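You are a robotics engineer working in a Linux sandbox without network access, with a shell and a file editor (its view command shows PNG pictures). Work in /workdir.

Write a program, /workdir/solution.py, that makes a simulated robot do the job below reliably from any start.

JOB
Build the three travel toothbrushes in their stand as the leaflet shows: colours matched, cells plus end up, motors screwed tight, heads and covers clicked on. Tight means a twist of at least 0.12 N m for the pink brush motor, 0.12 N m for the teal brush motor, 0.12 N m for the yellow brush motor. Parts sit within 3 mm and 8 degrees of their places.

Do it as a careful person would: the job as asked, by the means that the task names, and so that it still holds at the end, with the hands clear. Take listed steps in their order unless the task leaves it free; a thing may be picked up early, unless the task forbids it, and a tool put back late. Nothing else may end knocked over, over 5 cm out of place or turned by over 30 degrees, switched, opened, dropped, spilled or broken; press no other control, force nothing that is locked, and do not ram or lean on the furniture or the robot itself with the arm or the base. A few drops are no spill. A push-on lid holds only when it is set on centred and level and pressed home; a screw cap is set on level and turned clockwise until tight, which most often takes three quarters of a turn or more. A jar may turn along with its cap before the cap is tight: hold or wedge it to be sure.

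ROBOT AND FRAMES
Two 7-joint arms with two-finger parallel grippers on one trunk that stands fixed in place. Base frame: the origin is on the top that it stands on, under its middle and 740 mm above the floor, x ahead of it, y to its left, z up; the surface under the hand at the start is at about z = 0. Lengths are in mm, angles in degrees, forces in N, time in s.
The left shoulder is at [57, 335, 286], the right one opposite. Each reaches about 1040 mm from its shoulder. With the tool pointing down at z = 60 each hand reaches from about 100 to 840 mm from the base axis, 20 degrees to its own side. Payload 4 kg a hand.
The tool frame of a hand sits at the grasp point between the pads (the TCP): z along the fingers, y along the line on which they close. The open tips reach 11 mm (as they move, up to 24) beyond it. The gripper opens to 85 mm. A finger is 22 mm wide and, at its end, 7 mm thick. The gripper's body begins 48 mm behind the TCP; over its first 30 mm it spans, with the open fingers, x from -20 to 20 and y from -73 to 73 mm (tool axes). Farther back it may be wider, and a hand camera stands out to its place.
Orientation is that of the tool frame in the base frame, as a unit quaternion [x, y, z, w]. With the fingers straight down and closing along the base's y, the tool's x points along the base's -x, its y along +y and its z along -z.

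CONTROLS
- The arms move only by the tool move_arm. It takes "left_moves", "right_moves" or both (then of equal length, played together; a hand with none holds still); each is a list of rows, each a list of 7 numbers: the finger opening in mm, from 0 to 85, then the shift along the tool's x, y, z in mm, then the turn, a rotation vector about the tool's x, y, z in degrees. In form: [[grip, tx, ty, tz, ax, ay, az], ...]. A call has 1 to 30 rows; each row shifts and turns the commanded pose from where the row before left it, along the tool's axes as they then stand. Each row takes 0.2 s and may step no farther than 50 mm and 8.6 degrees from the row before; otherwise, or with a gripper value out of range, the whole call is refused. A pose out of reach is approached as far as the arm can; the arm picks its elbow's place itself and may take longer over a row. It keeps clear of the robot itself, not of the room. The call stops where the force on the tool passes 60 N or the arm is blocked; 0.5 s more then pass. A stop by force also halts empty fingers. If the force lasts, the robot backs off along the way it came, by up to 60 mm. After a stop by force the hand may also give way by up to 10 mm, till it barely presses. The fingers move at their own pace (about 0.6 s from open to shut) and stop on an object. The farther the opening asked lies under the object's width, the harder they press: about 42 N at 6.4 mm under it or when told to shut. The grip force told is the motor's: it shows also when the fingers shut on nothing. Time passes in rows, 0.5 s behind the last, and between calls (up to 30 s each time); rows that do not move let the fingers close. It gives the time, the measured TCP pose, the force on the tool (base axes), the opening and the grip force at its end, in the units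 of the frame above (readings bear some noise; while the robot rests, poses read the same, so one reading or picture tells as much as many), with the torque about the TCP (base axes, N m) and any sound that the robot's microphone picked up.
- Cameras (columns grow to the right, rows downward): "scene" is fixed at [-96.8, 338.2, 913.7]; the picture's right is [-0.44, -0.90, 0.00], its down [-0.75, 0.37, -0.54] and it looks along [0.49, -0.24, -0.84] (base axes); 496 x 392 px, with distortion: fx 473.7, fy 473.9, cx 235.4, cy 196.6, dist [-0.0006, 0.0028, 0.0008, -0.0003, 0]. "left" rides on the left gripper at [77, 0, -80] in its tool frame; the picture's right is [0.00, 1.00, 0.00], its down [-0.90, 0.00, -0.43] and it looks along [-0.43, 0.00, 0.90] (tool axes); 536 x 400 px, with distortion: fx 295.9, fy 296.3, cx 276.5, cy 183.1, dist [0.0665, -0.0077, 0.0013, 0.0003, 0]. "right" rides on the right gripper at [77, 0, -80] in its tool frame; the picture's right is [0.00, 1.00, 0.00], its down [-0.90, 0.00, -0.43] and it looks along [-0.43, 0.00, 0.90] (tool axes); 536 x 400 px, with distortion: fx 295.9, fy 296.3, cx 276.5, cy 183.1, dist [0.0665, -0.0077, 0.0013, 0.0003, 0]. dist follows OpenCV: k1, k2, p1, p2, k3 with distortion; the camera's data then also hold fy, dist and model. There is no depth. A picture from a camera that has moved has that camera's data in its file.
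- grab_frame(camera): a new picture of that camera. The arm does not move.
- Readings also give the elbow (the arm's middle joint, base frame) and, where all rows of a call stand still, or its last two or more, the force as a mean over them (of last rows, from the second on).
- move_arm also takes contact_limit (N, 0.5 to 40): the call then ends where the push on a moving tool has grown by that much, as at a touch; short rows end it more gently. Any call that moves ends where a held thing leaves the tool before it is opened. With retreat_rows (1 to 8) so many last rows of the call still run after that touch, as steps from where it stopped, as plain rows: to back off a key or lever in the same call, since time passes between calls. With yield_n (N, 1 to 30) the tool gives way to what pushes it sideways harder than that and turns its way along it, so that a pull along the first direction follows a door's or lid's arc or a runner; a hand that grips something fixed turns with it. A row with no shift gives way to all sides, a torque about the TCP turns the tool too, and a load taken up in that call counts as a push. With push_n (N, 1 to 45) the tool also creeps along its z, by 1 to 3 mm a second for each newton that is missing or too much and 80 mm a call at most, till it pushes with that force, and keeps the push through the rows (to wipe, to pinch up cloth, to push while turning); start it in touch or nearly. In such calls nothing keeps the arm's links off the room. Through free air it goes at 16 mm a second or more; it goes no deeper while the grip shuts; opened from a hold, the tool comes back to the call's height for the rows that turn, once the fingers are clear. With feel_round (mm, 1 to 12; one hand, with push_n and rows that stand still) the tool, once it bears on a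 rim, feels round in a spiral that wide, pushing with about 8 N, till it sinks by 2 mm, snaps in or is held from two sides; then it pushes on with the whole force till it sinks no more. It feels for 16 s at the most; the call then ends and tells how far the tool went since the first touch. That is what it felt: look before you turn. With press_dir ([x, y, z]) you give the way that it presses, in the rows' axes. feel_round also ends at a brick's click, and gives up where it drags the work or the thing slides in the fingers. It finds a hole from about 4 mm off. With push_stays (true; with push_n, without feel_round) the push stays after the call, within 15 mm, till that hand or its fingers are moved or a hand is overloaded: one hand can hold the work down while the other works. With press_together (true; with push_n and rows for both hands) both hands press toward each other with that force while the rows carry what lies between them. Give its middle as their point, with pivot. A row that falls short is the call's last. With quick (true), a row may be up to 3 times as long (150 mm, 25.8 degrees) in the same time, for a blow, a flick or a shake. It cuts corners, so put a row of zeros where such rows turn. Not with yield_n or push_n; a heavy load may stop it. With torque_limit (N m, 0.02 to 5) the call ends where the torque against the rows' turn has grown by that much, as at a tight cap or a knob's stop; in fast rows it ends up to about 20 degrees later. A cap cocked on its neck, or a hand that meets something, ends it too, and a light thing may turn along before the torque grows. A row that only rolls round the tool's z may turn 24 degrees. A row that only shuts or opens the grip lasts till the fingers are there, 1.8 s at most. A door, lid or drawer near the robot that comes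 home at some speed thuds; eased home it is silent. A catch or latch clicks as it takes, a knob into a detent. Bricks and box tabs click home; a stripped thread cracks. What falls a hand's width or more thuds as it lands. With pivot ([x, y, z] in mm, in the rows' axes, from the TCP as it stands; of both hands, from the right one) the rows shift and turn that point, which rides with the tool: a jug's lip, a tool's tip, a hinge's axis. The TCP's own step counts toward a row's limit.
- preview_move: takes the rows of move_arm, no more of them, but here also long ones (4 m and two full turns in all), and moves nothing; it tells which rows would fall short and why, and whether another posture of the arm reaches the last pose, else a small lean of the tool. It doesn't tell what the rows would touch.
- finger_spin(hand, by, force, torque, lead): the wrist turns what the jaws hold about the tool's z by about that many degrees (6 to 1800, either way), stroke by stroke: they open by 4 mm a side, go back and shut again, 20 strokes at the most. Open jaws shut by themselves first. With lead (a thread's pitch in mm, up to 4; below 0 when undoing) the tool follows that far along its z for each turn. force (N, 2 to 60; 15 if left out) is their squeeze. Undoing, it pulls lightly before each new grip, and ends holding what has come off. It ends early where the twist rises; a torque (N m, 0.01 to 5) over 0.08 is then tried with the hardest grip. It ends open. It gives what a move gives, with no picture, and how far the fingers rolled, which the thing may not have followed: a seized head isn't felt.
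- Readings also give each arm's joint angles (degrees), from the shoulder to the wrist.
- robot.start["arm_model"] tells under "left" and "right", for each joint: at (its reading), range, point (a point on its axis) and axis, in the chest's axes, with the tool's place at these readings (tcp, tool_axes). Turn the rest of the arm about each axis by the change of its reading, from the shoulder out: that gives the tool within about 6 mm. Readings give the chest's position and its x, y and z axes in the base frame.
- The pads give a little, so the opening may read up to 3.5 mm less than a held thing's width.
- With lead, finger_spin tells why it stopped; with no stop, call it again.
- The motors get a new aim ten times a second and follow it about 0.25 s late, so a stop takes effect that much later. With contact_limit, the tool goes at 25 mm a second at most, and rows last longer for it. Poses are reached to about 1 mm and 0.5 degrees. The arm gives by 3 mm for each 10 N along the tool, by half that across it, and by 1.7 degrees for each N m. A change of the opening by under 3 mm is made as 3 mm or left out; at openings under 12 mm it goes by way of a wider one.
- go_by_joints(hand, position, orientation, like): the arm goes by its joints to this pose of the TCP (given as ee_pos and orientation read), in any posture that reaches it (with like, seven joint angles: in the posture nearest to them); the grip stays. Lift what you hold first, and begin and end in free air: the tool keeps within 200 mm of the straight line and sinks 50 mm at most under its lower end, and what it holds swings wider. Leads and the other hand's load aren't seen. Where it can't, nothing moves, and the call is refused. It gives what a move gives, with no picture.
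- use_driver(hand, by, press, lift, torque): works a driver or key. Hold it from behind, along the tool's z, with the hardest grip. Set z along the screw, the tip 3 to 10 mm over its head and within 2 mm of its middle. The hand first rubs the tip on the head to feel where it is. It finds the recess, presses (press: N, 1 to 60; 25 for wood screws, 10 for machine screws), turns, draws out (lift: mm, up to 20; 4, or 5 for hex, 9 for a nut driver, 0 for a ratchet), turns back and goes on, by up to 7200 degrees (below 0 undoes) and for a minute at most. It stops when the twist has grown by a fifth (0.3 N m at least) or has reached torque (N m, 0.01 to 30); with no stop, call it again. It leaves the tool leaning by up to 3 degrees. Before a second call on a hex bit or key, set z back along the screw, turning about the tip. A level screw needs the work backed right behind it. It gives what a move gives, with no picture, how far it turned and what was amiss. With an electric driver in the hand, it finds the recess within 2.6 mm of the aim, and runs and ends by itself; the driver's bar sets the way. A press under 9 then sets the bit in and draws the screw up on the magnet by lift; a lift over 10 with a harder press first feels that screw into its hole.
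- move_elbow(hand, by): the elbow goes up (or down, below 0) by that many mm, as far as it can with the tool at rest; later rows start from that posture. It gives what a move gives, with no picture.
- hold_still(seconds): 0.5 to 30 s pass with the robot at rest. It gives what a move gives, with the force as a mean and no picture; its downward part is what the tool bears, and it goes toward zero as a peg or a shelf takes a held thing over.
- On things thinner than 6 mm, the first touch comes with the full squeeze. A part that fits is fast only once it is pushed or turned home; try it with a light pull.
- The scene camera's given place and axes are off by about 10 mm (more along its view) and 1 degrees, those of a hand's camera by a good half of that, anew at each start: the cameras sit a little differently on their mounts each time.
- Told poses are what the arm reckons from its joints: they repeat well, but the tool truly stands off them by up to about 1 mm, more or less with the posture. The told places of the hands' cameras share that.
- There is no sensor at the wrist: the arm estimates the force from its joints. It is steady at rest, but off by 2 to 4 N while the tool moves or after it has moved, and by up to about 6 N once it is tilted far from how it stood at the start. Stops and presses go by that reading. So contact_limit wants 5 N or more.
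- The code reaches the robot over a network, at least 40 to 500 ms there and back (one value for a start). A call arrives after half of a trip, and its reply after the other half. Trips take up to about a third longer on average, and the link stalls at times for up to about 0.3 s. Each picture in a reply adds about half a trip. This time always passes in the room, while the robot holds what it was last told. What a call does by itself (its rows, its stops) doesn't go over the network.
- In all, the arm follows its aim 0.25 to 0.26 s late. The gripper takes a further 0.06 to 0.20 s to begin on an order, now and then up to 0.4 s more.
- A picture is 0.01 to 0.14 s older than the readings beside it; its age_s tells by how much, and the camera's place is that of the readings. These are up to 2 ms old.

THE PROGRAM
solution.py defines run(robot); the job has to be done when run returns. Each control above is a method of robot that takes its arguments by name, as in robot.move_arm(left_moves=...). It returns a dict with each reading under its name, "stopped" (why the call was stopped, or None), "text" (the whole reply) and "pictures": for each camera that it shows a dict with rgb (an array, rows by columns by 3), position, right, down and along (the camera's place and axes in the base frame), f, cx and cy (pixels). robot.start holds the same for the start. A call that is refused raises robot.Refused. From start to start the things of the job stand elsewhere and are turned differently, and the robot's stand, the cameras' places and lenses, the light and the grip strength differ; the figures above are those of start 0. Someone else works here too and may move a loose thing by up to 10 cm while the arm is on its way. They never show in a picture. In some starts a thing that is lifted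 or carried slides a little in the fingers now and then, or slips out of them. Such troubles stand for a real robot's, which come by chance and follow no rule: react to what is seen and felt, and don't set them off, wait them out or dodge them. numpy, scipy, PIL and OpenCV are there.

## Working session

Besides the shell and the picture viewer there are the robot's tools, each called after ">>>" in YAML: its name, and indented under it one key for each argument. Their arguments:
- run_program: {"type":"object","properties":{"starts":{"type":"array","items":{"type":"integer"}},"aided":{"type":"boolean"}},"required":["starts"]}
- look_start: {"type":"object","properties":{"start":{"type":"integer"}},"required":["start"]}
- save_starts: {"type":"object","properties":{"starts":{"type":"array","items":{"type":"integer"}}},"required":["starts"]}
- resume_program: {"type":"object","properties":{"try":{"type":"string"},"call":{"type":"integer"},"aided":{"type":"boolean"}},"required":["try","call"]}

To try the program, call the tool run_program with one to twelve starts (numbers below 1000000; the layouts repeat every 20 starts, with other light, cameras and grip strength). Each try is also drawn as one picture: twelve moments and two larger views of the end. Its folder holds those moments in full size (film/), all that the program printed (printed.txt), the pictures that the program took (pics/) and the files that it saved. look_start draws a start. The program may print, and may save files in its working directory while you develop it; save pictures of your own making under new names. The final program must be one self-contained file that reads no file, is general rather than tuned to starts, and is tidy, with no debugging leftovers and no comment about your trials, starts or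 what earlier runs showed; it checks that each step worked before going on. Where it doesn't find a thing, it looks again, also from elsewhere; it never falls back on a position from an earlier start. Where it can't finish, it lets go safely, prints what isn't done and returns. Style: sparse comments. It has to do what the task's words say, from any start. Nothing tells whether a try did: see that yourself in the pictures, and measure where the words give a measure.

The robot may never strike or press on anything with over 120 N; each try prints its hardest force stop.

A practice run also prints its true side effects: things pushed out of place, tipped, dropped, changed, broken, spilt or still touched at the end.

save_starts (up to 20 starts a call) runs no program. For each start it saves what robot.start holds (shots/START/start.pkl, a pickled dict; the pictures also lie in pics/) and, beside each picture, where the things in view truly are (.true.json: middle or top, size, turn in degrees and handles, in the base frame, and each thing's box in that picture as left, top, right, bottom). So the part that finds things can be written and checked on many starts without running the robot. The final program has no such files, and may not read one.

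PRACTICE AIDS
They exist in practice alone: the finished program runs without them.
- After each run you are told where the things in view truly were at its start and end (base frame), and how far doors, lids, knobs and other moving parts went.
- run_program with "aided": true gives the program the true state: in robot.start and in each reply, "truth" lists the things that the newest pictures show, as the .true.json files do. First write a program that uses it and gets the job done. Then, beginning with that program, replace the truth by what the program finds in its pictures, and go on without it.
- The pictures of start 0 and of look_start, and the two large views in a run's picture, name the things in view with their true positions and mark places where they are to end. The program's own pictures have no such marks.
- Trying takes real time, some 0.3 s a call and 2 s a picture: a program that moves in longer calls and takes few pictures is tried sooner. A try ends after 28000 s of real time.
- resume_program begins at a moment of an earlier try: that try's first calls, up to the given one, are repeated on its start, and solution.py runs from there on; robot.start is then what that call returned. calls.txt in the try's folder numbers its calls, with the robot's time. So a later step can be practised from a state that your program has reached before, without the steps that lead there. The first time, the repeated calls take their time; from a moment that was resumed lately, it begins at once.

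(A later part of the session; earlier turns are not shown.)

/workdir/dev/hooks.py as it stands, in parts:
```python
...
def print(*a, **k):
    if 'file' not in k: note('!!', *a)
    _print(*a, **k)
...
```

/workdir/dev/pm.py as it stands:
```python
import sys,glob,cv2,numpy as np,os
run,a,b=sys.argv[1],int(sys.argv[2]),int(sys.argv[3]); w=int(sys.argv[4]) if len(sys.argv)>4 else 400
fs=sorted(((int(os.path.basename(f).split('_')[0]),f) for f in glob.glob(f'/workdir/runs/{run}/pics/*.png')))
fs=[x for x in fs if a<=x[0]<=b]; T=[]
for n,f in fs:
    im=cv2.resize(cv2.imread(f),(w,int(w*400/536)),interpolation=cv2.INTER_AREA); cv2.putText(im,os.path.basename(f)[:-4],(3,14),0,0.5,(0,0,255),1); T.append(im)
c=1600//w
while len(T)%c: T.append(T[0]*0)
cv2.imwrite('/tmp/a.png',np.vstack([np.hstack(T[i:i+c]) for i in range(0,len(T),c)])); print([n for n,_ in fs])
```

>>> run_program:
  starts: [228,229,230,231,232,233,234,235,236]

```text
start 228: the program ran to its end; ended at 2285 s after 1294 calls; force stops 0; side effects: none; picture: runs/039_start228/film.png
truly, at the start (base frame, mm): stone toothbrush stand middle [262.0, 203.0, 12.0], turned -96.0 degrees; pink brush handle middle [150.0, 396.0, 29.0], turned 122.0 degrees; battery cell middle [165.0, 552.0, 25.0], turned -165.0 degrees; black seal ring middle [271.0, 525.0, 19.0], turned -65.0 degrees; teal brush handle middle [183.0, 258.0, 29.0], turned -122.0 degrees; battery cell middle [208.0, 394.0, 25.0], turned 61.0 degrees; black seal ring middle [296.0, 473.0, 19.0], turned -65.0 degrees; yellow brush handle middle [386.0, 277.0, 29.0], turned 146.0 degrees; battery cell middle [161.0, 354.0, 25.0], turned 12.0 degrees; black seal ring middle [320.0, 421.0, 19.0], turned -65.0 degrees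; pink brush head middle [220.0, -84.0, 42.0], turned -86.0 degrees; pink brush cover middle [8.0, 155.0, 13.0], turned -116.0 degrees; teal brush motor middle [381.0, 94.0, 13.0], turned 78.0 degrees; teal brush head middle [224.0, -142.0, 42.0], turned -86.0 degrees; teal brush cover middle [137.0, 58.0, 13.0], turned 85.0 degrees; yellow brush motor middle [544.0, -20.0, 13.0], turned -89.0 degrees
truly, at the end (base frame, mm): stone toothbrush stand middle [263.0, 204.0, 12.0], turned -96.0 degrees; pink brush handle middle [272.0, 274.0, 33.0], turned 81.0 degrees; teal brush handle middle [263.0, 205.0, 33.0], turned -118.0 degrees; black seal ring middle [272.0, 274.0, 50.0], turned -76.0 degrees; yellow brush handle middle [256.0, 135.0, 33.0], turned 154.0 degrees; black seal ring middle [263.0, 204.0, 50.0], turned -89.0 degrees; pink brush motor middle [272.0, 274.0, 83.0], turned 42.0 degrees; pink brush head middle [272.0, 275.0, 134.0], turned -177.0 degrees; pink brush cover middle [272.0, 274.0, 134.0], turned 3.0 degrees; teal brush motor middle [263.0, 205.0, 83.0], turned 45.0 degrees; teal brush head middle [263.0, 205.0, 134.0], turned -56.0 degrees; teal brush cover middle [263.0, 205.0, 134.0], turned -14.0 degrees; yellow brush motor middle [256.0, 135.0, 83.0], turned -15.0 degrees; yellow brush head middle [256.0, 135.0, 134.0], turned -102.0 degrees; yellow brush cover middle [256.0, 135.0, 134.0], turned -9.0 degrees
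yellow brush, cell: the cell has slid in the fingers
All three toothbrushes are built.

start 229: the program ran to its end; ended at 2692 s after 1383 calls; force stops 0; side effects: none; picture: runs/039_start229/film.png
truly, at the start (base frame, mm): stone toothbrush stand middle [405.0, 32.0, 12.0], turned 177.0 degrees; pink brush handle middle [444.0, -78.0, 29.0], turned -132.0 degrees; battery cell middle [810.0, 3.0, 25.0], turned -30.0 degrees; black seal ring middle [704.0, -20.0, 19.0], turned -178.0 degrees; teal brush handle middle [652.0, 301.0, 29.0], turned 152.0 degrees; battery cell middle [639.0, 151.0, 25.0], turned 5.0 degrees; black seal ring middle [646.0, -22.0, 19.0], turned -178.0 degrees; yellow brush handle middle [582.0, 116.0, 29.0], turned -141.0 degrees; battery cell middle [518.0, 130.0, 25.0], turned -95.0 degrees; black seal ring middle [588.0, -24.0, 19.0], turned -178.0 degrees; pink brush motor middle [336.0, 182.0, 13.0], turned -102.0 degrees; pink brush head middle [173.0, -17.0, 42.0], turned 170.0 degrees; pink brush cover middle [55.0, -102.0, 13.0], turned 156.0 degrees; teal brush motor middle [181.0, 190.0, 13.0], turned 158.0 degrees; teal brush head middle [116.0, -7.0, 42.0], turned 170.0 degrees; teal brush cover middle [174.0, 71.0, 13.0], turned 42.0 degrees
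truly, at the end (base frame, mm): stone toothbrush stand middle [405.0, 32.0, 12.0], turned 177.0 degrees; pink brush handle middle [475.0, 29.0, 33.0], turned -105.0 degrees; black seal ring middle [335.0, 34.0, 50.0], turned 129.0 degrees; teal brush handle middle [405.0, 32.0, 33.0], turned 108.0 degrees; black seal ring middle [404.0, 32.0, 50.0], turned 166.0 degrees; yellow brush handle middle [335.0, 35.0, 33.0], turned 168.0 degrees; black seal ring middle [475.0, 29.0, 50.0], turned -160.0 degrees; pink brush motor middle [475.0, 29.0, 83.0], turned 51.0 degrees; pink brush head middle [475.0, 29.0, 135.0], turned -143.0 degrees; pink brush cover middle [475.0, 29.0, 134.0], turned 71.0 degrees; teal brush motor middle [405.0, 32.0, 83.0], turned 106.0 degrees; teal brush head middle [405.0, 32.0, 134.0], turned -143.0 degrees; teal brush cover middle [405.0, 32.0, 134.0], turned 163.0 degrees; yellow brush motor middle [335.0, 35.0, 83.0], turned -150.0 degrees; yellow brush head middle [335.0, 35.0, 134.0], turned -159.0 degrees; yellow brush cover middle [335.0, 35.0, 134.0], turned -85.0 degrees
yellow brush, motor: the yellow motor has slid in the fingers
yellow brush, motor: the part slipped out of the fingers
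All three toothbrushes are built.

start 230: the program ran to its end; ended at 2053 s after 1194 calls; force stops 0; side effects: none; picture: runs/039_start230/film.png
truly, at the start (base frame, mm): stone toothbrush stand middle [237.0, 5.0, 12.0], turned -102.0 degrees; pink brush handle middle [313.0, 382.0, 29.0], turned -130.0 degrees; battery cell middle [188.0, 323.0, 25.0], turned -78.0 degrees; black seal ring middle [334.0, 268.0, 19.0], turned -90.0 degrees; teal brush handle middle [475.0, 129.0, 29.0], turned -178.0 degrees; battery cell middle [280.0, 219.0, 25.0], turned 159.0 degrees; black seal ring middle [334.0, 210.0, 19.0], turned -90.0 degrees; yellow brush handle middle [483.0, -37.0, 29.0], turned 1.0 degrees; battery cell middle [370.0, 11.0, 25.0], turned -14.0 degrees; black seal ring middle [334.0, 152.0, 19.0], turned -90.0 degrees; pink brush motor middle [188.0, -356.0, 13.0], turned 80.0 degrees; pink brush head middle [315.0, -306.0, 42.0], turned -91.0 degrees; pink brush cover middle [433.0, -151.0, 13.0], turned -87.0 degrees; teal brush motor middle [406.0, -52.0, 13.0], turned 131.0 degrees; teal brush head middle [313.0, -364.0, 42.0], turned -91.0 degrees; teal brush cover middle [57.0, -128.0, 13.0], turned -174.0 degrees
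truly, at the end (base frame, mm): stone toothbrush stand middle [240.0, 7.0, 12.0], turned -102.0 degrees; pink brush handle middle [342.0, 56.0, 14.0], turned -100.0 degrees; teal brush handle middle [240.0, 7.0, 33.0], turned -60.0 degrees; yellow brush handle middle [226.0, -61.0, 33.0], turned -18.0 degrees; pink brush motor middle [391.0, 45.0, 13.0], turned 87.0 degrees; pink brush head middle [440.0, 33.0, 12.0], turned -103.0 degrees; pink brush cover middle [433.0, -151.0, 13.0], turned -87.0 degrees; teal brush motor middle [240.0, 7.0, 83.0], turned -174.0 degrees; teal brush head middle [240.0, 7.0, 134.0], turned -121.0 degrees; teal brush cover middle [57.0, -128.0, 13.0], turned -174.0 degrees; yellow brush motor middle [226.0, -61.0, 83.0], turned -17.0 degrees; yellow brush head middle [226.0, -61.0, 134.0], turned -107.0 degrees; yellow brush cover middle [134.0, -457.0, 13.0], turned -126.0 degrees
pink brush, handle: the pink handle has slid in the fingers
teal brush, motor: the right hand doesn't get to its place
pink brush, head: the pink brush isn't to be seen
pink brush, head: the pink brush isn't to be seen
pink brush, head: the pink brush isn't to be seen
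pink brush, head: the pink brush isn't to be seen
pink brush, head: the pink brush isn't to be seen
pink brush, head: the pink brush isn't to be seen
pink brush, head: the pink brush isn't to be seen
Stopped, as the head of the pink brush isn't in place. Not done: pink head, pink cover, teal cover, yellow cover.

start 231: the program ran to its end; ended at 2283 s after 1301 calls; force stops 0; side effects: none; picture: runs/039_start231/film.png
truly, at the start (base frame, mm): stone toothbrush stand middle [434.0, 27.0, 12.0], turned -92.0 degrees; pink brush handle middle [657.0, 263.0, 29.0], turned 52.0 degrees; battery cell middle [768.0, -8.0, 33.0], turned -133.0 degrees; black seal ring middle [725.0, 16.0, 19.0], turned -145.0 degrees; teal brush handle middle [544.0, 34.0, 29.0], turned 110.0 degrees; battery cell middle [669.0, 98.0, 25.0], turned -37.0 degrees; black seal ring middle [678.0, -17.0, 19.0], turned -145.0 degrees; yellow brush handle middle [750.0, 98.0, 29.0], turned 146.0 degrees; battery cell middle [503.0, -34.0, 25.0], turned 44.0 degrees; black seal ring middle [630.0, -50.0, 19.0], turned -145.0 degrees; pink brush motor middle [317.0, -12.0, 13.0], turned -110.0 degrees; pink brush head middle [160.0, 16.0, 42.0], turned -180.0 degrees; pink brush cover middle [15.0, 124.0, 13.0], turned 10.0 degrees; teal brush motor middle [305.0, -106.0, 13.0], turned -83.0 degrees; teal brush head middle [102.0, 16.0, 42.0], turned -180.0 degrees; teal brush cover middle [5.0, -153.0, 13.0], turned 169.0 degrees
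truly, at the end (base frame, mm): stone toothbrush stand middle [436.0, 26.0, 12.0], turned -92.0 degrees; pink brush handle middle [439.0, 96.0, 33.0], turned 36.0 degrees; black seal ring middle [439.0, 97.0, 50.0], turned -104.0 degrees; teal brush handle middle [436.0, 26.0, 33.0], turned 103.0 degrees; black seal ring middle [432.0, -45.0, 50.0], turned -142.0 degrees; yellow brush handle middle [432.0, -45.0, 33.0], turned 119.0 degrees; black seal ring middle [436.0, 27.0, 50.0], turned -124.0 degrees; pink brush motor middle [439.0, 96.0, 83.0], turned 57.0 degrees; pink brush head middle [439.0, 96.0, 135.0], turned -143.0 degrees; pink brush cover middle [439.0, 96.0, 134.0], turned 149.0 degrees; teal brush motor middle [436.0, 26.0, 83.0], turned 50.0 degrees; teal brush head middle [436.0, 26.0, 134.0], turned -135.0 degrees; teal brush cover middle [436.0, 26.0, 134.0], turned 168.0 degrees; yellow brush motor middle [432.0, -45.0, 83.0], turned 103.0 degrees; yellow brush head middle [432.0, -45.0, 134.0], turned -120.0 degrees; yellow brush cover middle [432.0, -45.0, 134.0], turned -145.0 degrees
All three toothbrushes are built.

start 232: the program ran to its end; ended at 2459 s after 1356 calls; force stops 0; side effects: none; picture: runs/039_start232/film.png
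truly, at the start (base frame, mm): stone toothbrush stand middle [423.0, -6.0, 12.0], turned -16.0 degrees; pink brush handle middle [434.0, 131.0, 29.0], turned 75.0 degrees; battery cell middle [688.0, 93.0, 25.0], turned 65.0 degrees; black seal ring middle [725.0, 32.0, 19.0], turned -178.0 degrees; teal brush handle middle [831.0, 14.0, 29.0], turned 143.0 degrees; battery cell middle [595.0, -104.0, 25.0], turned 117.0 degrees; black seal ring middle [667.0, 30.0, 19.0], turned -178.0 degrees; yellow brush handle middle [448.0, -124.0, 29.0], turned 54.0 degrees; battery cell middle [580.0, 103.0, 25.0], turned -44.0 degrees; black seal ring middle [609.0, 28.0, 19.0], turned -178.0 degrees; pink brush motor middle [214.0, 103.0, 13.0], turned 92.0 degrees; pink brush head middle [180.0, 5.0, 42.0], turned -178.0 degrees; pink brush cover middle [331.0, 224.0, 13.0], turned -82.0 degrees; teal brush motor middle [365.0, 113.0, 13.0], turned -155.0 degrees; teal brush head middle [122.0, 4.0, 42.0], turned -178.0 degrees; teal brush cover middle [79.0, -129.0, 13.0], turned -5.0 degrees
truly, at the end (base frame, mm): stone toothbrush stand middle [425.0, -7.0, 12.0], turned -16.0 degrees; pink brush handle middle [358.0, 13.0, 33.0], turned 57.0 degrees; black seal ring middle [357.0, 12.0, 50.0], turned -158.0 degrees; teal brush handle middle [425.0, -8.0, 33.0], turned 15.0 degrees; black seal ring middle [494.0, -26.0, 50.0], turned 151.0 degrees; yellow brush handle middle [493.0, -26.0, 33.0], turned 54.0 degrees; black seal ring middle [425.0, -8.0, 50.0], turned 177.0 degrees; pink brush motor middle [358.0, 13.0, 83.0], turned 110.0 degrees; pink brush head middle [358.0, 13.0, 135.0], turned -179.0 degrees; pink brush cover middle [358.0, 13.0, 134.0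], turned 72.0 degrees; teal brush motor middle [425.0, -8.0, 83.0], turned 54.0 degrees; teal brush head middle [425.0, -7.0, 134.0], turned -138.0 degrees; teal brush cover middle [425.0, -8.0, 134.0], turned -121.0 degrees; yellow brush motor middle [493.0, -26.0, 83.0], turned -166.0 degrees; yellow brush head middle [493.0, -26.0, 134.0], turned -131.0 degrees; yellow brush cover middle [493.0, -26.0, 134.0], turned -13.0 degrees
yellow brush, motor: it isn't on the brush
pink brush, motor: the pink motor has slid in the fingers
All three toothbrushes are built.

start 233: the program ran to its end; ended at 2360 s after 1139 calls; force stops 0; side effects: none; picture: runs/039_start233/film.png
truly, at the start (base frame, mm): stone toothbrush stand middle [401.0, 24.0, 12.0], turned -100.0 degrees; pink brush handle middle [224.0, -2.0, 29.0], turned 83.0 degrees; battery cell middle [61.0, -120.0, 25.0], turned -59.0 degrees; black seal ring middle [173.0, 61.0, 19.0], turned 1.0 degrees; teal brush handle middle [258.0, -68.0, 29.0], turned 133.0 degrees; battery cell middle [161.0, 13.0, 25.0], turned 180.0 degrees; black seal ring middle [231.0, 62.0, 19.0], turned 1.0 degrees; yellow brush handle middle [287.0, -139.0, 29.0], turned -27.0 degrees; battery cell middle [309.0, 7.0, 25.0], turned 112.0 degrees; black seal ring middle [289.0, 62.0, 19.0], turned 1.0 degrees; pink brush motor middle [535.0, -83.0, 13.0], turned 77.0 degrees; pink brush head middle [667.0, 63.0, 42.0], turned 15.0 degrees; pink brush cover middle [406.0, -284.0, 13.0], turned -12.0 degrees; teal brush motor middle [524.0, 42.0, 13.0], turned -69.0 degrees; teal brush head middle [723.0, 79.0, 42.0], turned 15.0 degrees; teal brush cover middle [635.0, -87.0, 13.0], turned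 67.0 degrees
truly, at the end (base frame, mm): stone toothbrush stand middle [402.0, 24.0, 12.0], turned -101.0 degrees; pink brush handle middle [416.0, 93.0, 33.0], turned 133.0 degrees; black seal ring middle [416.0, 92.0, 50.0], turned -38.0 degrees; teal brush handle middle [402.0, 23.0, 33.0], turned 158.0 degrees; black seal ring middle [388.0, -45.0, 50.0], turned -38.0 degrees; yellow brush handle middle [389.0, -45.0, 33.0], turned -3.0 degrees; black seal ring middle [402.0, 23.0, 50.0], turned -5.0 degrees; pink brush motor middle [416.0, 93.0, 83.0], turned 0.0 degrees; pink brush head middle [416.0, 93.0, 134.0], turned 31.0 degrees; pink brush cover middle [416.0, 93.0, 134.0], turned 140.0 degrees; teal brush motor middle [402.0, 23.0, 83.0], turned 125.0 degrees; teal brush head middle [402.0, 23.0, 134.0], turned 45.0 degrees; teal brush cover middle [402.0, 23.0, 134.0], turned 179.0 degrees; yellow brush motor middle [389.0, -45.0, 83.0], turned -134.0 degrees; yellow brush head middle [389.0, -46.0, 135.0], turned 16.0 degrees; yellow brush cover middle [389.0, -45.0, 134.0], turned -135.0 degrees
All three toothbrushes are built.

start 234: the program ran to its end; ended at 2819 s after 1296 calls; force stops 0; side effects: none; picture: runs/039_start234/film.png
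truly, at the start (base frame, mm): stone toothbrush stand middle [436.0, 61.0, 12.0], turned -169.0 degrees; pink brush handle middle [769.0, 98.0, 29.0], turned -166.0 degrees; battery cell middle [601.0, 186.0, 25.0], turned -158.0 degrees; black seal ring middle [738.0, 36.0, 19.0], turned -176.0 degrees; teal brush handle middle [507.0, 170.0, 29.0], turned -65.0 degrees; battery cell middle [659.0, -38.0, 33.0], turned -1.0 degrees; black seal ring middle [680.0, 32.0, 19.0], turned -176.0 degrees; yellow brush handle middle [546.0, -25.0, 29.0], turned -95.0 degrees; battery cell middle [464.0, -45.0, 25.0], turned 173.0 degrees; black seal ring middle [623.0, 28.0, 19.0], turned -176.0 degrees; pink brush motor middle [310.0, -116.0, 13.0], turned -55.0 degrees; pink brush head middle [220.0, 23.0, 42.0], turned -177.0 degrees; pink brush cover middle [121.0, 170.0, 13.0], turned 147.0 degrees; teal brush motor middle [402.0, -45.0, 13.0], turned 158.0 degrees; teal brush head middle [162.0, 19.0, 42.0], turned -177.0 degrees; teal brush cover middle [48.0, -129.0, 13.0], turned -29.0 degrees
truly, at the end (base frame, mm): stone toothbrush stand middle [437.0, 63.0, 12.0], turned -170.0 degrees; pink brush handle middle [506.0, 75.0, 33.0], turned -104.0 degrees; black seal ring middle [506.0, 75.0, 50.0], turned 51.0 degrees; teal brush handle middle [437.0, 63.0, 33.0], turned -82.0 degrees; black seal ring middle [438.0, 62.0, 50.0], turned 169.0 degrees; yellow brush handle middle [368.0, 49.0, 33.0], turned -91.0 degrees; black seal ring middle [368.0, 49.0, 50.0], turned -177.0 degrees; pink brush motor middle [506.0, 75.0, 83.0], turned -56.0 degrees; pink brush head middle [506.0, 75.0, 134.0], turned -157.0 degrees; pink brush cover middle [506.0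, 75.0, 134.0], turned -152.0 degrees; teal brush motor middle [437.0, 63.0, 83.0], turned 147.0 degrees; teal brush head middle [437.0, 63.0, 134.0], turned 135.0 degrees; teal brush cover middle [437.0, 63.0, 134.0], turned 94.0 degrees; yellow brush motor middle [368.0, 49.0, 83.0], turned 123.0 degrees; yellow brush head middle [368.0, 49.0, 134.0], turned -162.0 degrees; yellow brush cover middle [368.0, 49.0, 134.0], turned -135.0 degrees
pink brush, handle: the pink handle has slid in the fingers
pink brush, ring: the part slipped out of the fingers
All three toothbrushes are built.

start 235: the program ran to its end; ended at 2344 s after 1352 calls; force stops 0; side effects: none; picture: runs/039_start235/film.png
truly, at the start (base frame, mm): stone toothbrush stand middle [251.0, 229.0, 12.0], turned -15.0 degrees; pink brush handle middle [325.0, 125.0, 29.0], turned -177.0 degrees; black seal ring middle [425.0, 450.0, 19.0], turned -97.0 degrees; teal brush handle middle [190.0, 326.0, 29.0], turned 55.0 degrees; battery cell middle [458.0, 405.0, 33.0], turned 157.0 degrees; black seal ring middle [417.0, 393.0, 19.0], turned -97.0 degrees; yellow brush handle middle [360.0, 522.0, 29.0], turned -109.0 degrees; battery cell middle [278.0, 93.0, 25.0], turned -86.0 degrees; black seal ring middle [410.0, 335.0, 19.0], turned -97.0 degrees; pink brush motor middle [385.0, 38.0, 13.0], turned 114.0 degrees; pink brush head middle [254.0, -127.0, 42.0], turned -92.0 degrees; pink brush cover middle [116.0, 41.0, 13.0], turned 169.0 degrees; teal brush motor middle [162.0, -147.0, 13.0], turned 160.0 degrees; teal brush head middle [253.0, -185.0, 42.0], turned -92.0 degrees; teal brush cover middle [478.0, 176.0, 13.0], turned 61.0 degrees; yellow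 brush motor middle [297.0, 26.0, 13.0], turned 164.0 degrees
truly, at the end (base frame, mm): stone toothbrush stand middle [252.0, 229.0, 12.0], turned -15.0 degrees; pink brush handle middle [185.0, 246.0, 33.0], turned -126.0 degrees; black seal ring middle [185.0, 246.0, 50.0], turned -93.0 degrees; teal brush handle middle [252.0, 229.0, 33.0], turned 30.0 degrees; black seal ring middle [321.0, 211.0, 50.0], turned -110.0 degrees; yellow brush handle middle [320.0, 211.0, 33.0], turned -89.0 degrees; black seal ring middle [252.0, 229.0, 50.0], turned -109.0 degrees; pink brush motor middle [185.0, 246.0, 83.0], turned -169.0 degrees; pink brush head middle [185.0, 246.0, 134.0], turned -87.0 degrees; pink brush cover middle [185.0, 246.0, 134.0], turned -117.0 degrees; teal brush motor middle [252.0, 229.0, 83.0], turned 22.0 degrees; teal brush head middle [252.0, 229.0, 134.0], turned 37.0 degrees; teal brush cover middle [252.0, 229.0, 134.0], turned -105.0 degrees; yellow brush motor middle [320.0, 211.0, 83.0], turned -39.0 degrees; yellow brush head middle [320.0, 211.0, 134.0], turned -32.0 degrees; yellow brush cover middle [320.0, 211.0, 134.0], turned -165.0 degrees
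teal brush, motor: the teal motor isn't between the fingers
pink brush, motor: the part slipped out of the fingers
All three toothbrushes are built.

start 236: the program ran to its end; ended at 3065 s after 1455 calls; force stops 0; side effects: none; picture: runs/039_start236/film.png
truly, at the start (base frame, mm): stone toothbrush stand middle [444.0, 59.0, 12.0], turned 180.0 degrees; pink brush handle middle [398.0, -51.0, 29.0], turned -173.0 degrees; battery cell middle [733.0, 126.0, 25.0], turned 21.0 degrees; black seal ring middle [638.0, -21.0, 19.0], turned -179.0 degrees; teal brush handle middle [606.0, -133.0, 29.0], turned 50.0 degrees; battery cell middle [455.0, 136.0, 25.0], turned -140.0 degrees; black seal ring middle [580.0, -22.0, 19.0], turned -179.0 degrees; yellow brush handle middle [312.0, -35.0, 29.0], turned 17.0 degrees; battery cell middle [265.0, 143.0, 25.0], turned -137.0 degrees; black seal ring middle [522.0, -23.0, 19.0], turned -179.0 degrees; pink brush motor middle [317.0, -114.0, 13.0], turned -38.0 degrees; pink brush head middle [162.0, -9.0, 42.0], turned -174.0 degrees; pink brush cover middle [222.0, 210.0, 13.0], turned 151.0 degrees; teal brush motor middle [71.0, 91.0, 13.0], turned -32.0 degrees; teal brush head middle [105.0, -15.0, 42.0], turned -174.0 degrees; teal brush cover middle [182.0, 106.0, 13.0], turned -99.0 degrees
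truly, at the end (base frame, mm): stone toothbrush stand middle [445.0, 60.0, 12.0], turned 180.0 degrees; pink brush handle middle [515.0, 59.0, 33.0], turned -172.0 degrees; teal brush handle middle [445.0, 60.0, 33.0], turned 72.0 degrees; yellow brush handle middle [375.0, 61.0, 33.0], turned 41.0 degrees; black seal ring middle [516.0, 60.0, 50.0], turned -179.0 degrees; pink brush motor middle [515.0, 59.0, 83.0], turned 96.0 degrees; pink brush head middle [515.0, 59.0, 134.0], turned -148.0 degrees; pink brush cover middle [515.0, 59.0, 134.0], turned 56.0 degrees; teal brush motor middle [445.0, 60.0, 83.0], turned 125.0 degrees; teal brush head middle [445.0, 60.0, 134.0], turned 148.0 degrees; teal brush cover middle [445.0, 60.0, 134.0], turned 79.0 degrees; yellow brush motor middle [375.0, 61.0, 83.0], turned 157.0 degrees; yellow brush head middle [375.0, 61.0, 134.0], turned -159.0 degrees; yellow brush cover middle [375.0, 61.0, 134.0], turned -90.0 degrees
teal brush, head: the teal head has slid in the fingers
teal brush, cover: the part slipped out of the fingers
All three toothbrushes are built.
```

```bash
cd /workdir; python3 - <<'EOF'
import glob,os,json
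L=[l.split() for l in open('/workdir/runs/039_start230/calls.txt') if l[0].isdigit()]
print(' '.join(f"{l[0]}:{float(l[1]):.0f}{l[3][0] if l[3]!='grab_frame' else 'P'}" for l in L if 945<int(l[0])<1075))
fs=sorted(((int(os.path.basename(f).split('_')[0]),f) for f in glob.glob('/workdir/runs/039_start230/pics/*.json')))
g=[int(l[0]) for l in L if l[3]=='grab_frame']; fs=fs[-len(g):]
for c,(n,f) in zip(g,fs):
    if 975<c<1075: print(c,os.path.basename(f)[:-5],json.load(open(f))['position'],end='; ')
EOF
```

```text
946:1717m 947:1719m 948:1724g 949:1725m 950:1725P 951:1727g 952:1728m 953:1728P 954:1730g 955:1731m 956:1731P 957:1733m 958:1735m 959:1736m 960:1738m 961:1739m 962:1741m 963:1742m 964:1744m 965:1745m 966:1746m 967:1748m 968:1749m 969:1751g 970:1752m 971:1752P 972:1755g 973:1756m 974:1756P 975:1762g 976:1763m 977:1764P 978:1765g 979:1770g 980:1772m 981:1772P 982:1775g 983:1776g 984:1777m 985:1781m 986:1782m 987:1784m 988:1785m 989:1785P 990:1786m 991:1786P 992:1788m 993:1790m 994:1793g 995:1794m 996:1794P 997:1796g 998:1798g 999:1799m 1000:1799P 1001:1800g 1002:1802m 1003:1802P 1004:1803m 1005:1804m 1006:1806m 1007:1807m 1008:1809m 1009:1810m 1010:1812m 1011:1813m 1012:1814m 1013:1816m 1014:1817m 1015:1819m 1016:1820m 1017:1822m 1018:1824m 1019:1825m 1020:1827g 1021:1829g 1022:1830m 1023:1830P 1024:1835g 1025:1836m 1026:1836P 1027:1843g 1028:1844m 1029:1844P 1030:1852g 1031:1853g 1032:1854m 1033:1854P 1034:1857g 1035:1858g 1036:1859m 1037:1863m 1038:1864m 1039:1864P 1040:1866m 1041:1866P 1042:1868m 1043:1869m 1044:1874g 1045:1875m 1046:1876P 1047:1878g 1048:1879m 1049:1879P 1050:1880g 1051:1881m 1052:1882P 1053:1883m 1054:1884m 1055:1886m 1056:1887m 1057:1889m 1058:1890m 1059:1891m 1060:1893m 1061:1894m 1062:1896m 1063:1897m 1064:1900g 1065:1902g 1066:1903m 1067:1904P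 1068:1906g 1069:1908m 1070:1908P 1071:1909g 1072:1910m 1073:1910P 1074:1913g
977 1040_left [256.9, -306.4, 182.1]; 981 1044_left [389.3, -289.4, 182.3]; 989 1052_left [370.7, -302.3, 117.2]; 991 1054_left [370.2, -301.6, 118.2]; 996 1059_left [302.3, -76.8, 272.0]; 1000 1063_left [174.9, -110.7, 272.0]; 1003 1066_left [266.4, -125.9, 246.4]; 1023 1086_left [358.6, -61.1, 262.7]; 1026 1089_left [193.3, -187.7, 263.5]; 1029 1092_left [399.8, -304.8, 181.7]; 1033 1096_left [242.5, -347.1, 181.1]; 1039 1103_left [277.1, -371.5, 117.0]; 1041 1105_left [277.1, -371.5, 117.1]; 1046 1110_left [198.5, 15.3, 267.8]; 1049 1113_left [324.5, 36.3, 272.4]; 1052 1116_left [237.6, 4.1, 246.6]; 1067 1131_left [143.0, 10.5, 262.3]; 1070 1134_left [290.5, -49.8, 263.1]; 1073 1137_left [290.5, -49.8, 263.0]; 
```

```bash
cd /workdir && python3 - <<'EOF'
import glob,os,json
L=[l.split() for l in open('/workdir/runs/039_start230/calls.txt') if l[0].isdigit()]
print(' '.join(f"{l[0]}:{float(l[1]):.1f}{l[3][0] if l[3]!='grab_frame' else 'P'}" for l in L if 1072<int(l[0])<1135))
fs=sorted(((int(os.path.basename(f).split('_')[0]),f) for f in glob.glob('/workdir/runs/039_start230/pics/*.json')))
g=[int(l[0]) for l in L if l[3]=='grab_frame']; fs=fs[-len(g):]
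for c,(n,f) in zip(g,fs):
    if 1073<c<1135: print(c,os.path.basename(f)[:-5],json.load(open(f))['position'],end='; ')
EOF
python3 dev/pm.py 039_start230 1140 1196 400
```

```text
1073:1910.2P 1074:1913.2g 1075:1914.3m 1076:1914.5P 1077:1916.0m 1078:1916.1P 1079:1919.2g 1080:1920.3m 1081:1920.4P 1082:1921.7m 1083:1922.8m 1084:1923.9g 1085:1925.0m 1086:1925.1P 1087:1928.3g 1088:1929.4m 1089:1929.5P 1090:1931.0m 1091:1931.2P 1092:1934.2g 1093:1935.2m 1094:1935.4P 1095:1936.7g 1096:1937.8m 1097:1937.9P 1098:1941.0g 1099:1942.0m 1100:1942.2P 1101:1943.5m 1102:1944.7m 1103:1944.9P 1104:1947.9g 1105:1949.0m 1106:1949.1P 1107:1950.4g 1108:1951.5m 1109:1951.6P 1110:1954.6g 1111:1955.7m 1112:1955.9P 1113:1957.2g 1114:1958.2m 1115:1958.3P 1116:1961.4g 1117:1962.4m 1118:1962.6P 1119:1963.9m 1120:1965.0g 1121:1966.0m 1122:1966.2P 1123:1969.2g 1124:1970.3m 1125:1970.5P 1126:1971.9m 1127:1972.1P 1128:1975.1g 1129:1976.2m 1130:1976.4P 1131:1977.7g 1132:1978.7m 1133:1978.9P 1134:1981.9g
1076 1140_left [387.9, 76.5, 263.3]; 1078 1142_left [387.9, 76.5, 263.3]; 1081 1145_left [290.8, -50.5, 263.1]; 1086 1150_left [290.9, -50.5, 263.1]; 1089 1153_left [387.8, 76.1, 262.9]; 1091 1155_left [387.8, 76.1, 263.0]; 1094 1158_left [290.4, -50.0, 262.9]; 1097 1161_left [290.4, -49.9, 262.9]; 1100 1164_left [387.7, 75.8, 263.7]; 1103 1167_left [387.7, 75.8, 263.7]; 1106 1170_left [291.0, -50.8, 263.0]; 1109 1173_left [291.0, -50.8, 262.9]; 1112 1177_left [387.9, 76.8, 262.7]; 1115 1180_left [387.9, 76.9, 262.8]; 1118 1183_left [290.7, -50.6, 262.9]; 1122 1187_left [290.7, -50.6, 262.9]; 1125 1190_left [387.8, 75.9, 263.1]; 1127 1192_left [387.8, 75.9, 263.1]; 1130 1195_left [290.5, -50.0, 263.5]; 1133 1198_left [290.5, -50.0, 263.5]; [1140, 1142, 1145, 1150, 1153, 1155, 1158, 1161, 1164, 1167, 1170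, 1173, 1177, 1180, 1183, 1187, 1190, 1192, 1195]
```

View /tmp/a.png

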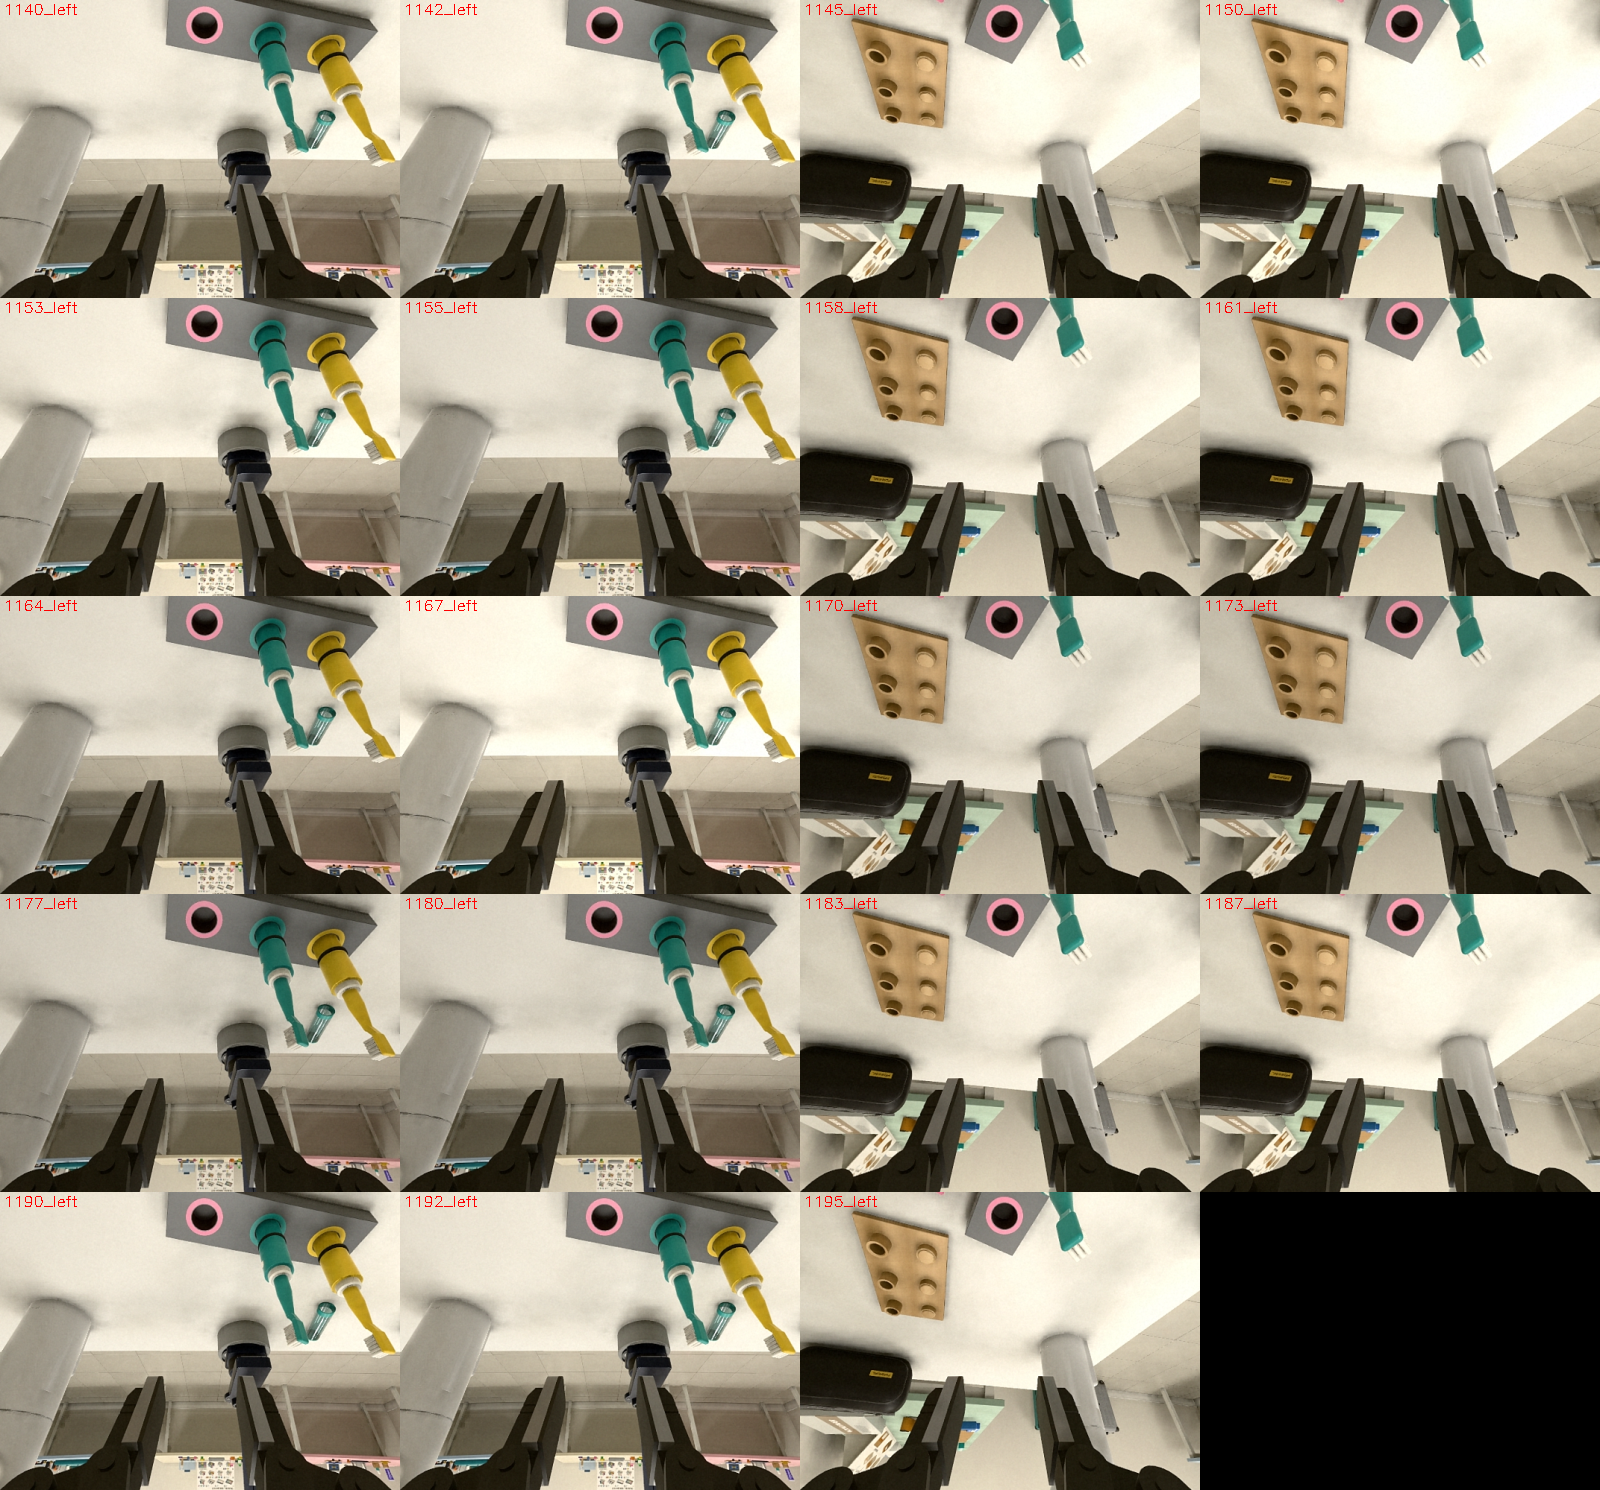

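```bash
cd /workdir && python3 dev/pm.py 039_start230 1103 1131 533; ls runs/039_start230/film; cat runs/033_start203/log.txt | cut -c1-200 | head -20; tail -25 runs/033_start203/solution.py
```

```text
[1103, 1105, 1110, 1113, 1116, 1131]
00_0s.png
01_54s.png
02_111s.png
03_169s.png
04_299s.png
05_457s.png
06_717s.png
07_933s.png
08_1151s.png
09_1357s.png
10_1673s.png
11_2053s.png
import numpy as np
from scipy.spatial.transform import Rotation
def run(robot):
    S=dict(robot.start); side='right'
    def show(tag,r,cams=('right',)):
        print(tag,r[side+'_ee_pos'],r[side+'_contact_force'],r[side+'_grip_width'],r['stopped'],[x[:100] for x in r['text'].split('\n') if 'sound' in x or 'heard' in x])
        for c in cams: T=robot.grab_frame(camera=c).get('truth') or []
        print('    ',[(t['name'].split()[-1],t['centre'],t['tilt'],t['yaw']) for t in T if 'pink' in t['name'] and 'cover' not in t['name']])
    R=Rotation.from_quat(S[side+'_orientation']).as_matrix(); print(np.round(R,2).tolist(),S[side+'_joint angles'])
    show('start',S,('right','scene'))
    r=robot.move_arm(right_moves=[[36,0,0,0,0,0,0]]*2); show('open',r,('right','scene'))
    up=(np.array([0,0,16.0])@R).tolist()
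    for k in range(5):
        r=robot.move_arm(right_moves=[[36]+up+[0,0,0]]); show('up',r,('right','scene'))cat: runs/033_start203/log.txt: No such file or directory
```

View /tmp/a.png

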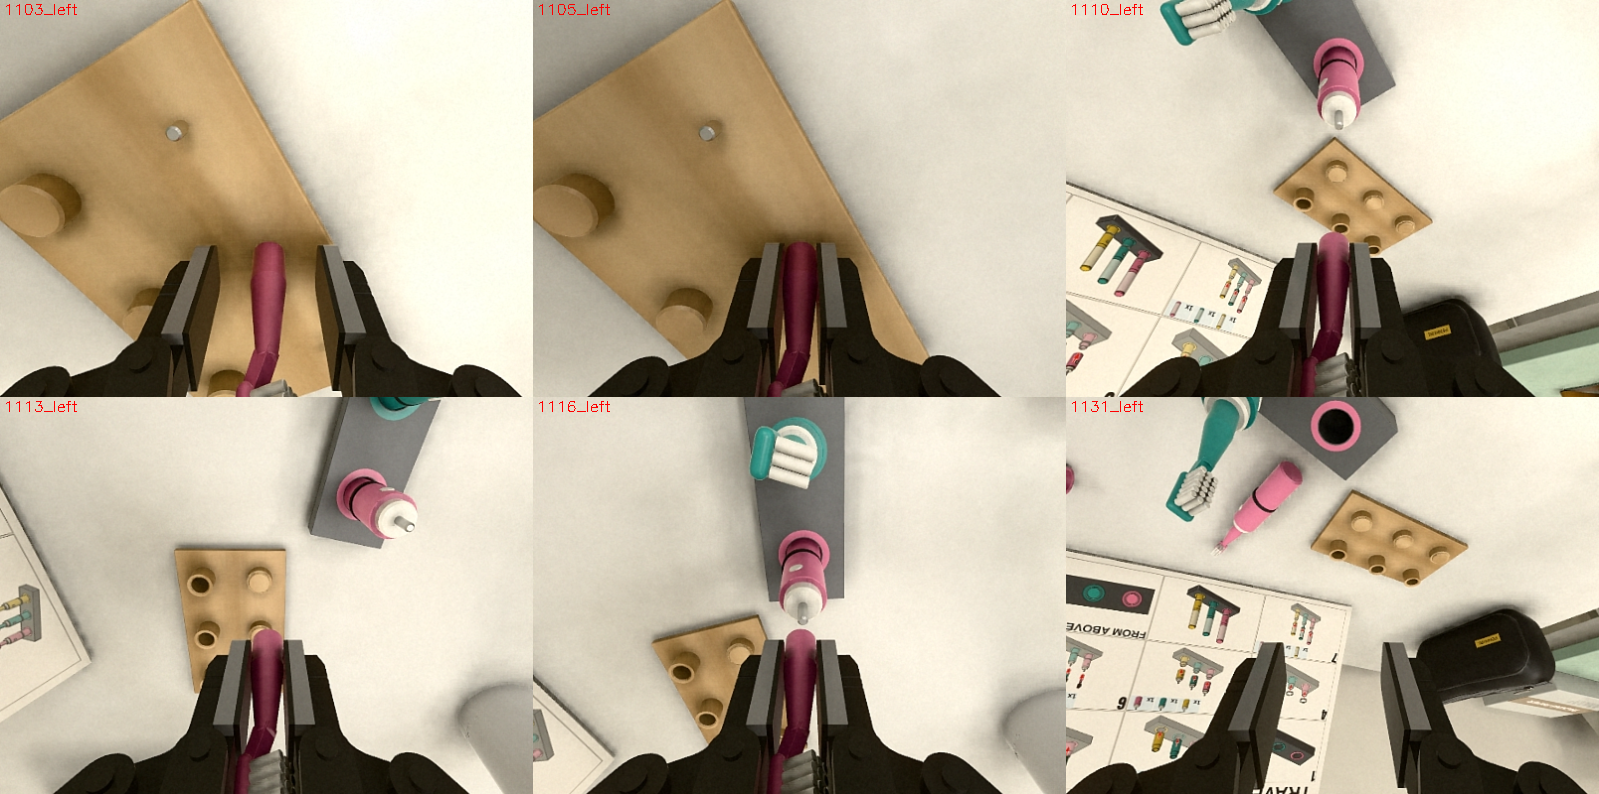

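```bash
cd /workdir && cut -c1-230 runs/033_start203/printed.txt; sed -n 1052,1066p runs/039_start230/calls.txt | tr '\n' ';'; cat > solution.py <<'EOF'
import numpy as np
from scipy.spatial.transform import Rotation
def run(robot):
    S=dict(robot.start); side='left'
    def show(tag,r,cams=('left','scene')):
        print(tag,r[side+'_ee_pos'],r[side+'_contact_force'],r[side+'_grip_width'],r['stopped'],[x[:100] for x in r['text'].split('\n') if 'sound' in x or 'heard' in x])
        for c in cams: T=robot.grab_frame(camera=c).get('truth') or []
        print('    ',[(t['name'].split()[-1],t['centre'],t['tilt'],t['yaw']) for t in T if 'pink' in t['name'] and 'head' in t['name']])
    R=Rotation.from_quat(S[side+'_orientation']).as_matrix(); print(np.round(R,2).tolist(),S[side+'_joint angles'])
    show('start',S)
    r=robot.move_arm(left_moves=[[36,0,0,0,0,0,0]]*2); show('open',r)
    for tag,row in (('wider',[48,0,0,0,0,0,0]),('roll',[48,0,0,0,0,0,20]),('rollback',[48,0,0,0,0,0,-20]),('x+',[48,6,0,0,0,0,0]),('x-',[48,-12,0,0,0,0,0]),('x0',[48,6,0,0,0,0,0]),('down',[48,0,0,4,0,0,0]),('up',[48,0,0,-12,0,0,0]),('up',[48,0,0,-8,0,0,0])):
        show(tag,robot.move_arm(left_moves=[row]))
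    raise SystemExit
EOF
```

```text
[[0.97, -0.26, 0.02], [-0.26, -0.97, 0.0], [0.02, -0.01, -1.0]] [42.2, 16.5, -0.8, 124.9, 1.3, 37.8, -59.1]
start [296.1, -113.1, 134.5] [1.3, -3.6, 19.3] 12.5 None ['heard: snap']
     [('handle', [296.0, -113.0, 33.0], 0, -170.0), ('motor', [296.0, -113.0, 83.0], 0, 28.0), ('head', [295.0, -113.0, 134.0], 2, 13.0)]
open [296.2, -113.1, 134.4] [0.9, -2.8, -3.3] 36.0 None []
     [('handle', [298.0, -112.0, 35.0], 5, -170.0), ('motor', [298.0, -108.0, 85.0], 5, 28.0), ('head', [298.0, -103.0, 136.0], 5, 13.0)]
up [292.8, -115.5, 141.5] [1.1, -2.5, -4.4] 36.0 None []
     [('handle', [297.0, -112.0, 42.0], 4, -170.0), ('motor', [296.0, -108.0, 92.0], 4, 28.0), ('head', [295.0, -105.0, 142.0], 4, 13.0)]
up [293.1, -114.8, 156.6] [0.5, -3.8, -2.6] 36.0 None []
     [('handle', [298.0, -102.0, 56.0], 1, -168.0), ('motor', [297.0, -103.0, 106.0], 1, 30.0), ('head', [296.0, -104.0, 157.0], 2, 15.0)]
up [293.0, -114.7, 173.3] [-0.3, -3.1, -1.5] 36.0 None []
     [('handle', [297.0, -102.0, 73.0], 1, -168.0), ('motor', [296.0, -103.0, 123.0], 1, 30.0), ('head', [296.0, -104.0, 174.0], 2, 15.0)]
up [293.0, -114.7, 189.0] [-1.5, -2.3, -2.3] 36.0 None []
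     [('handle', [296.0, -102.0, 89.0], 1, -168.0), ('motor', [296.0, -103.0, 139.0], 1, 30.0), ('head', [296.0, -104.0, 190.0], 1, 15.0)]
up [293.4, -114.9, 205.3] [-0.4, -2.5, -2.7] 36.0 None []
     [('handle', [295.0, -101.0, 105.0], 1, -168.0), ('motor', [296.0, -102.0, 155.0], 1, 30.0), ('head', [296.0, -104.0, 206.0], 1, 15.0)]
1052 1881.6 s grab_frame;1053 1883.3 s move_arm;1054 1884.4 s move_arm;1055 1885.9 s move_arm;1056 1887.4 s move_arm;1057 1888.7 s move_arm;1058 1890.1 s move_arm;1059 1891.4 s move_arm;1060 1892.9 s move_arm;1061 1894.4 s move_arm;1062 1895.8 s move_arm;1063 1897.3 s move_arm;1064 1899.8 s go_by_joints;1065 1902.3 s go_by_joints;1066 1903.4 s move_arm;
```

>>> resume_program:
  try: "039_start230"
  call: 1061
  aided: true

```text
start 230: the program ran to its end; ended at 1909 s after 32 calls; force stops 0; side effects: none; picture: runs/040_start230/film.png
truly, at the start (base frame, mm): stone toothbrush stand middle [237.0, 5.0, 12.0], turned -102.0 degrees; pink brush handle middle [313.0, 382.0, 29.0], turned -130.0 degrees; battery cell middle [188.0, 323.0, 25.0], turned -78.0 degrees; black seal ring middle [334.0, 268.0, 19.0], turned -90.0 degrees; teal brush handle middle [475.0, 129.0, 29.0], turned -178.0 degrees; battery cell middle [280.0, 219.0, 25.0], turned 159.0 degrees; black seal ring middle [334.0, 210.0, 19.0], turned -90.0 degrees; yellow brush handle middle [483.0, -37.0, 29.0], turned 1.0 degrees; battery cell middle [370.0, 11.0, 25.0], turned -14.0 degrees; black seal ring middle [334.0, 152.0, 19.0], turned -90.0 degrees; pink brush motor middle [188.0, -356.0, 13.0], turned 80.0 degrees; pink brush head middle [315.0, -306.0, 42.0], turned -91.0 degrees; pink brush cover middle [433.0, -151.0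, 13.0], turned -87.0 degrees; teal brush motor middle [406.0, -52.0, 13.0], turned 131.0 degrees; teal brush head middle [313.0, -364.0, 42.0], turned -91.0 degrees; teal brush cover middle [57.0, -128.0, 13.0], turned -174.0 degrees
truly, at the end (base frame, mm): stone toothbrush stand middle [240.0, 7.0, 12.0], turned -102.0 degrees; pink brush handle middle [255.0, 75.0, 33.0], turned -158.0 degrees; black seal ring middle [256.0, 75.0, 50.0], turned -83.0 degrees; teal brush handle middle [241.0, 7.0, 33.0], turned -60.0 degrees; yellow brush handle middle [226.0, -61.0, 33.0], turned -18.0 degrees; pink brush motor middle [255.0, 75.0, 83.0], turned 4.0 degrees; pink brush head middle [255.0, 76.0, 134.0], turned -73.0 degrees; pink brush cover middle [433.0, -151.0, 13.0], turned -87.0 degrees; teal brush motor middle [241.0, 7.0, 83.0], turned -174.0 degrees; teal brush head middle [241.0, 7.0, 134.0], turned -121.0 degrees; teal brush cover middle [57.0, -128.0, 13.0], turned -174.0 degrees; yellow brush motor middle [226.0, -61.0, 83.0], turned -17.0 degrees; yellow brush head middle [226.0, -61.0, 134.0], turned -107.0 degrees; yellow brush cover middle [134.0, -457.0, 13.0], turned -126.0 degrees; cell board middle [361.0, 211.0, 12.0], turned -90.0 degrees; leaflet middle [637.0, 56.0, 133.0], turned -82.0 degrees
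[[-0.26, -0.96, -0.01], [-0.96, 0.26, -0.02], [0.02, 0.0, -1.0]] [48.8, 16.6, -2.3, 124.5, -0.9, 38.1, 54.9]
start [257.2, 76.5, 134.8] [-1.5, 0.8, 18.6] 12.4 None ['heard: snap']
     [('head', [257.0, 77.0, 134.0], 2, -75.0)]
open [256.9, 76.5, 134.7] [-0.1, 1.1, 0.3] 36.0 None []
     [('head', [266.0, 74.0, 136.0], 5, -76.0)]
wider [257.1, 76.4, 134.7] [0.9, 0.6, 0.7] 48.0 None []
     [('head', [255.0, 76.0, 134.0], 2, -73.0)]
roll [255.7, 79.2, 126.6] [1.2, 0.7, 2.2] 48.0 None []
     [('head', [255.0, 76.0, 134.0], 2, -73.0)]
rollback [255.8, 78.6, 127.4] [0.1, 1.0, 1.0] 48.0 None []
     [('head', [255.0, 76.0, 134.0], 2, -73.0)]
x+ [254.5, 73.0, 127.4] [0.6, 1.2, 1.3] 48.0 None []
     [('head', [255.0, 76.0, 134.0], 2, -73.0)]
x- [257.4, 84.8, 126.7] [0.2, 1.0, 0.2] 48.0 None []
     [('head', [255.0, 76.0, 134.0], 2, -73.0)]
x0 [255.7, 77.9, 126.9] [0.9, 0.5, 1.9] 48.0 None []
     [('head', [255.0, 76.0, 134.0], 2, -73.0)]
down [256.2, 78.4, 122.5] [-0.3, 0.7, 0.7] 48.0 None []
     [('head', [255.0, 76.0, 134.0], 2, -73.0)]
up [255.5, 79.0, 134.9] [0.3, 1.2, 1.2] 48.0 None []
     [('head', [255.0, 76.0, 134.0], 2, -73.0)]
up [256.4, 79.4, 143.0] [0.3, 0.9, 1.5] 48.0 None []
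     [('head', [255.0, 76.0, 134.0], 2, -73.0)]
```

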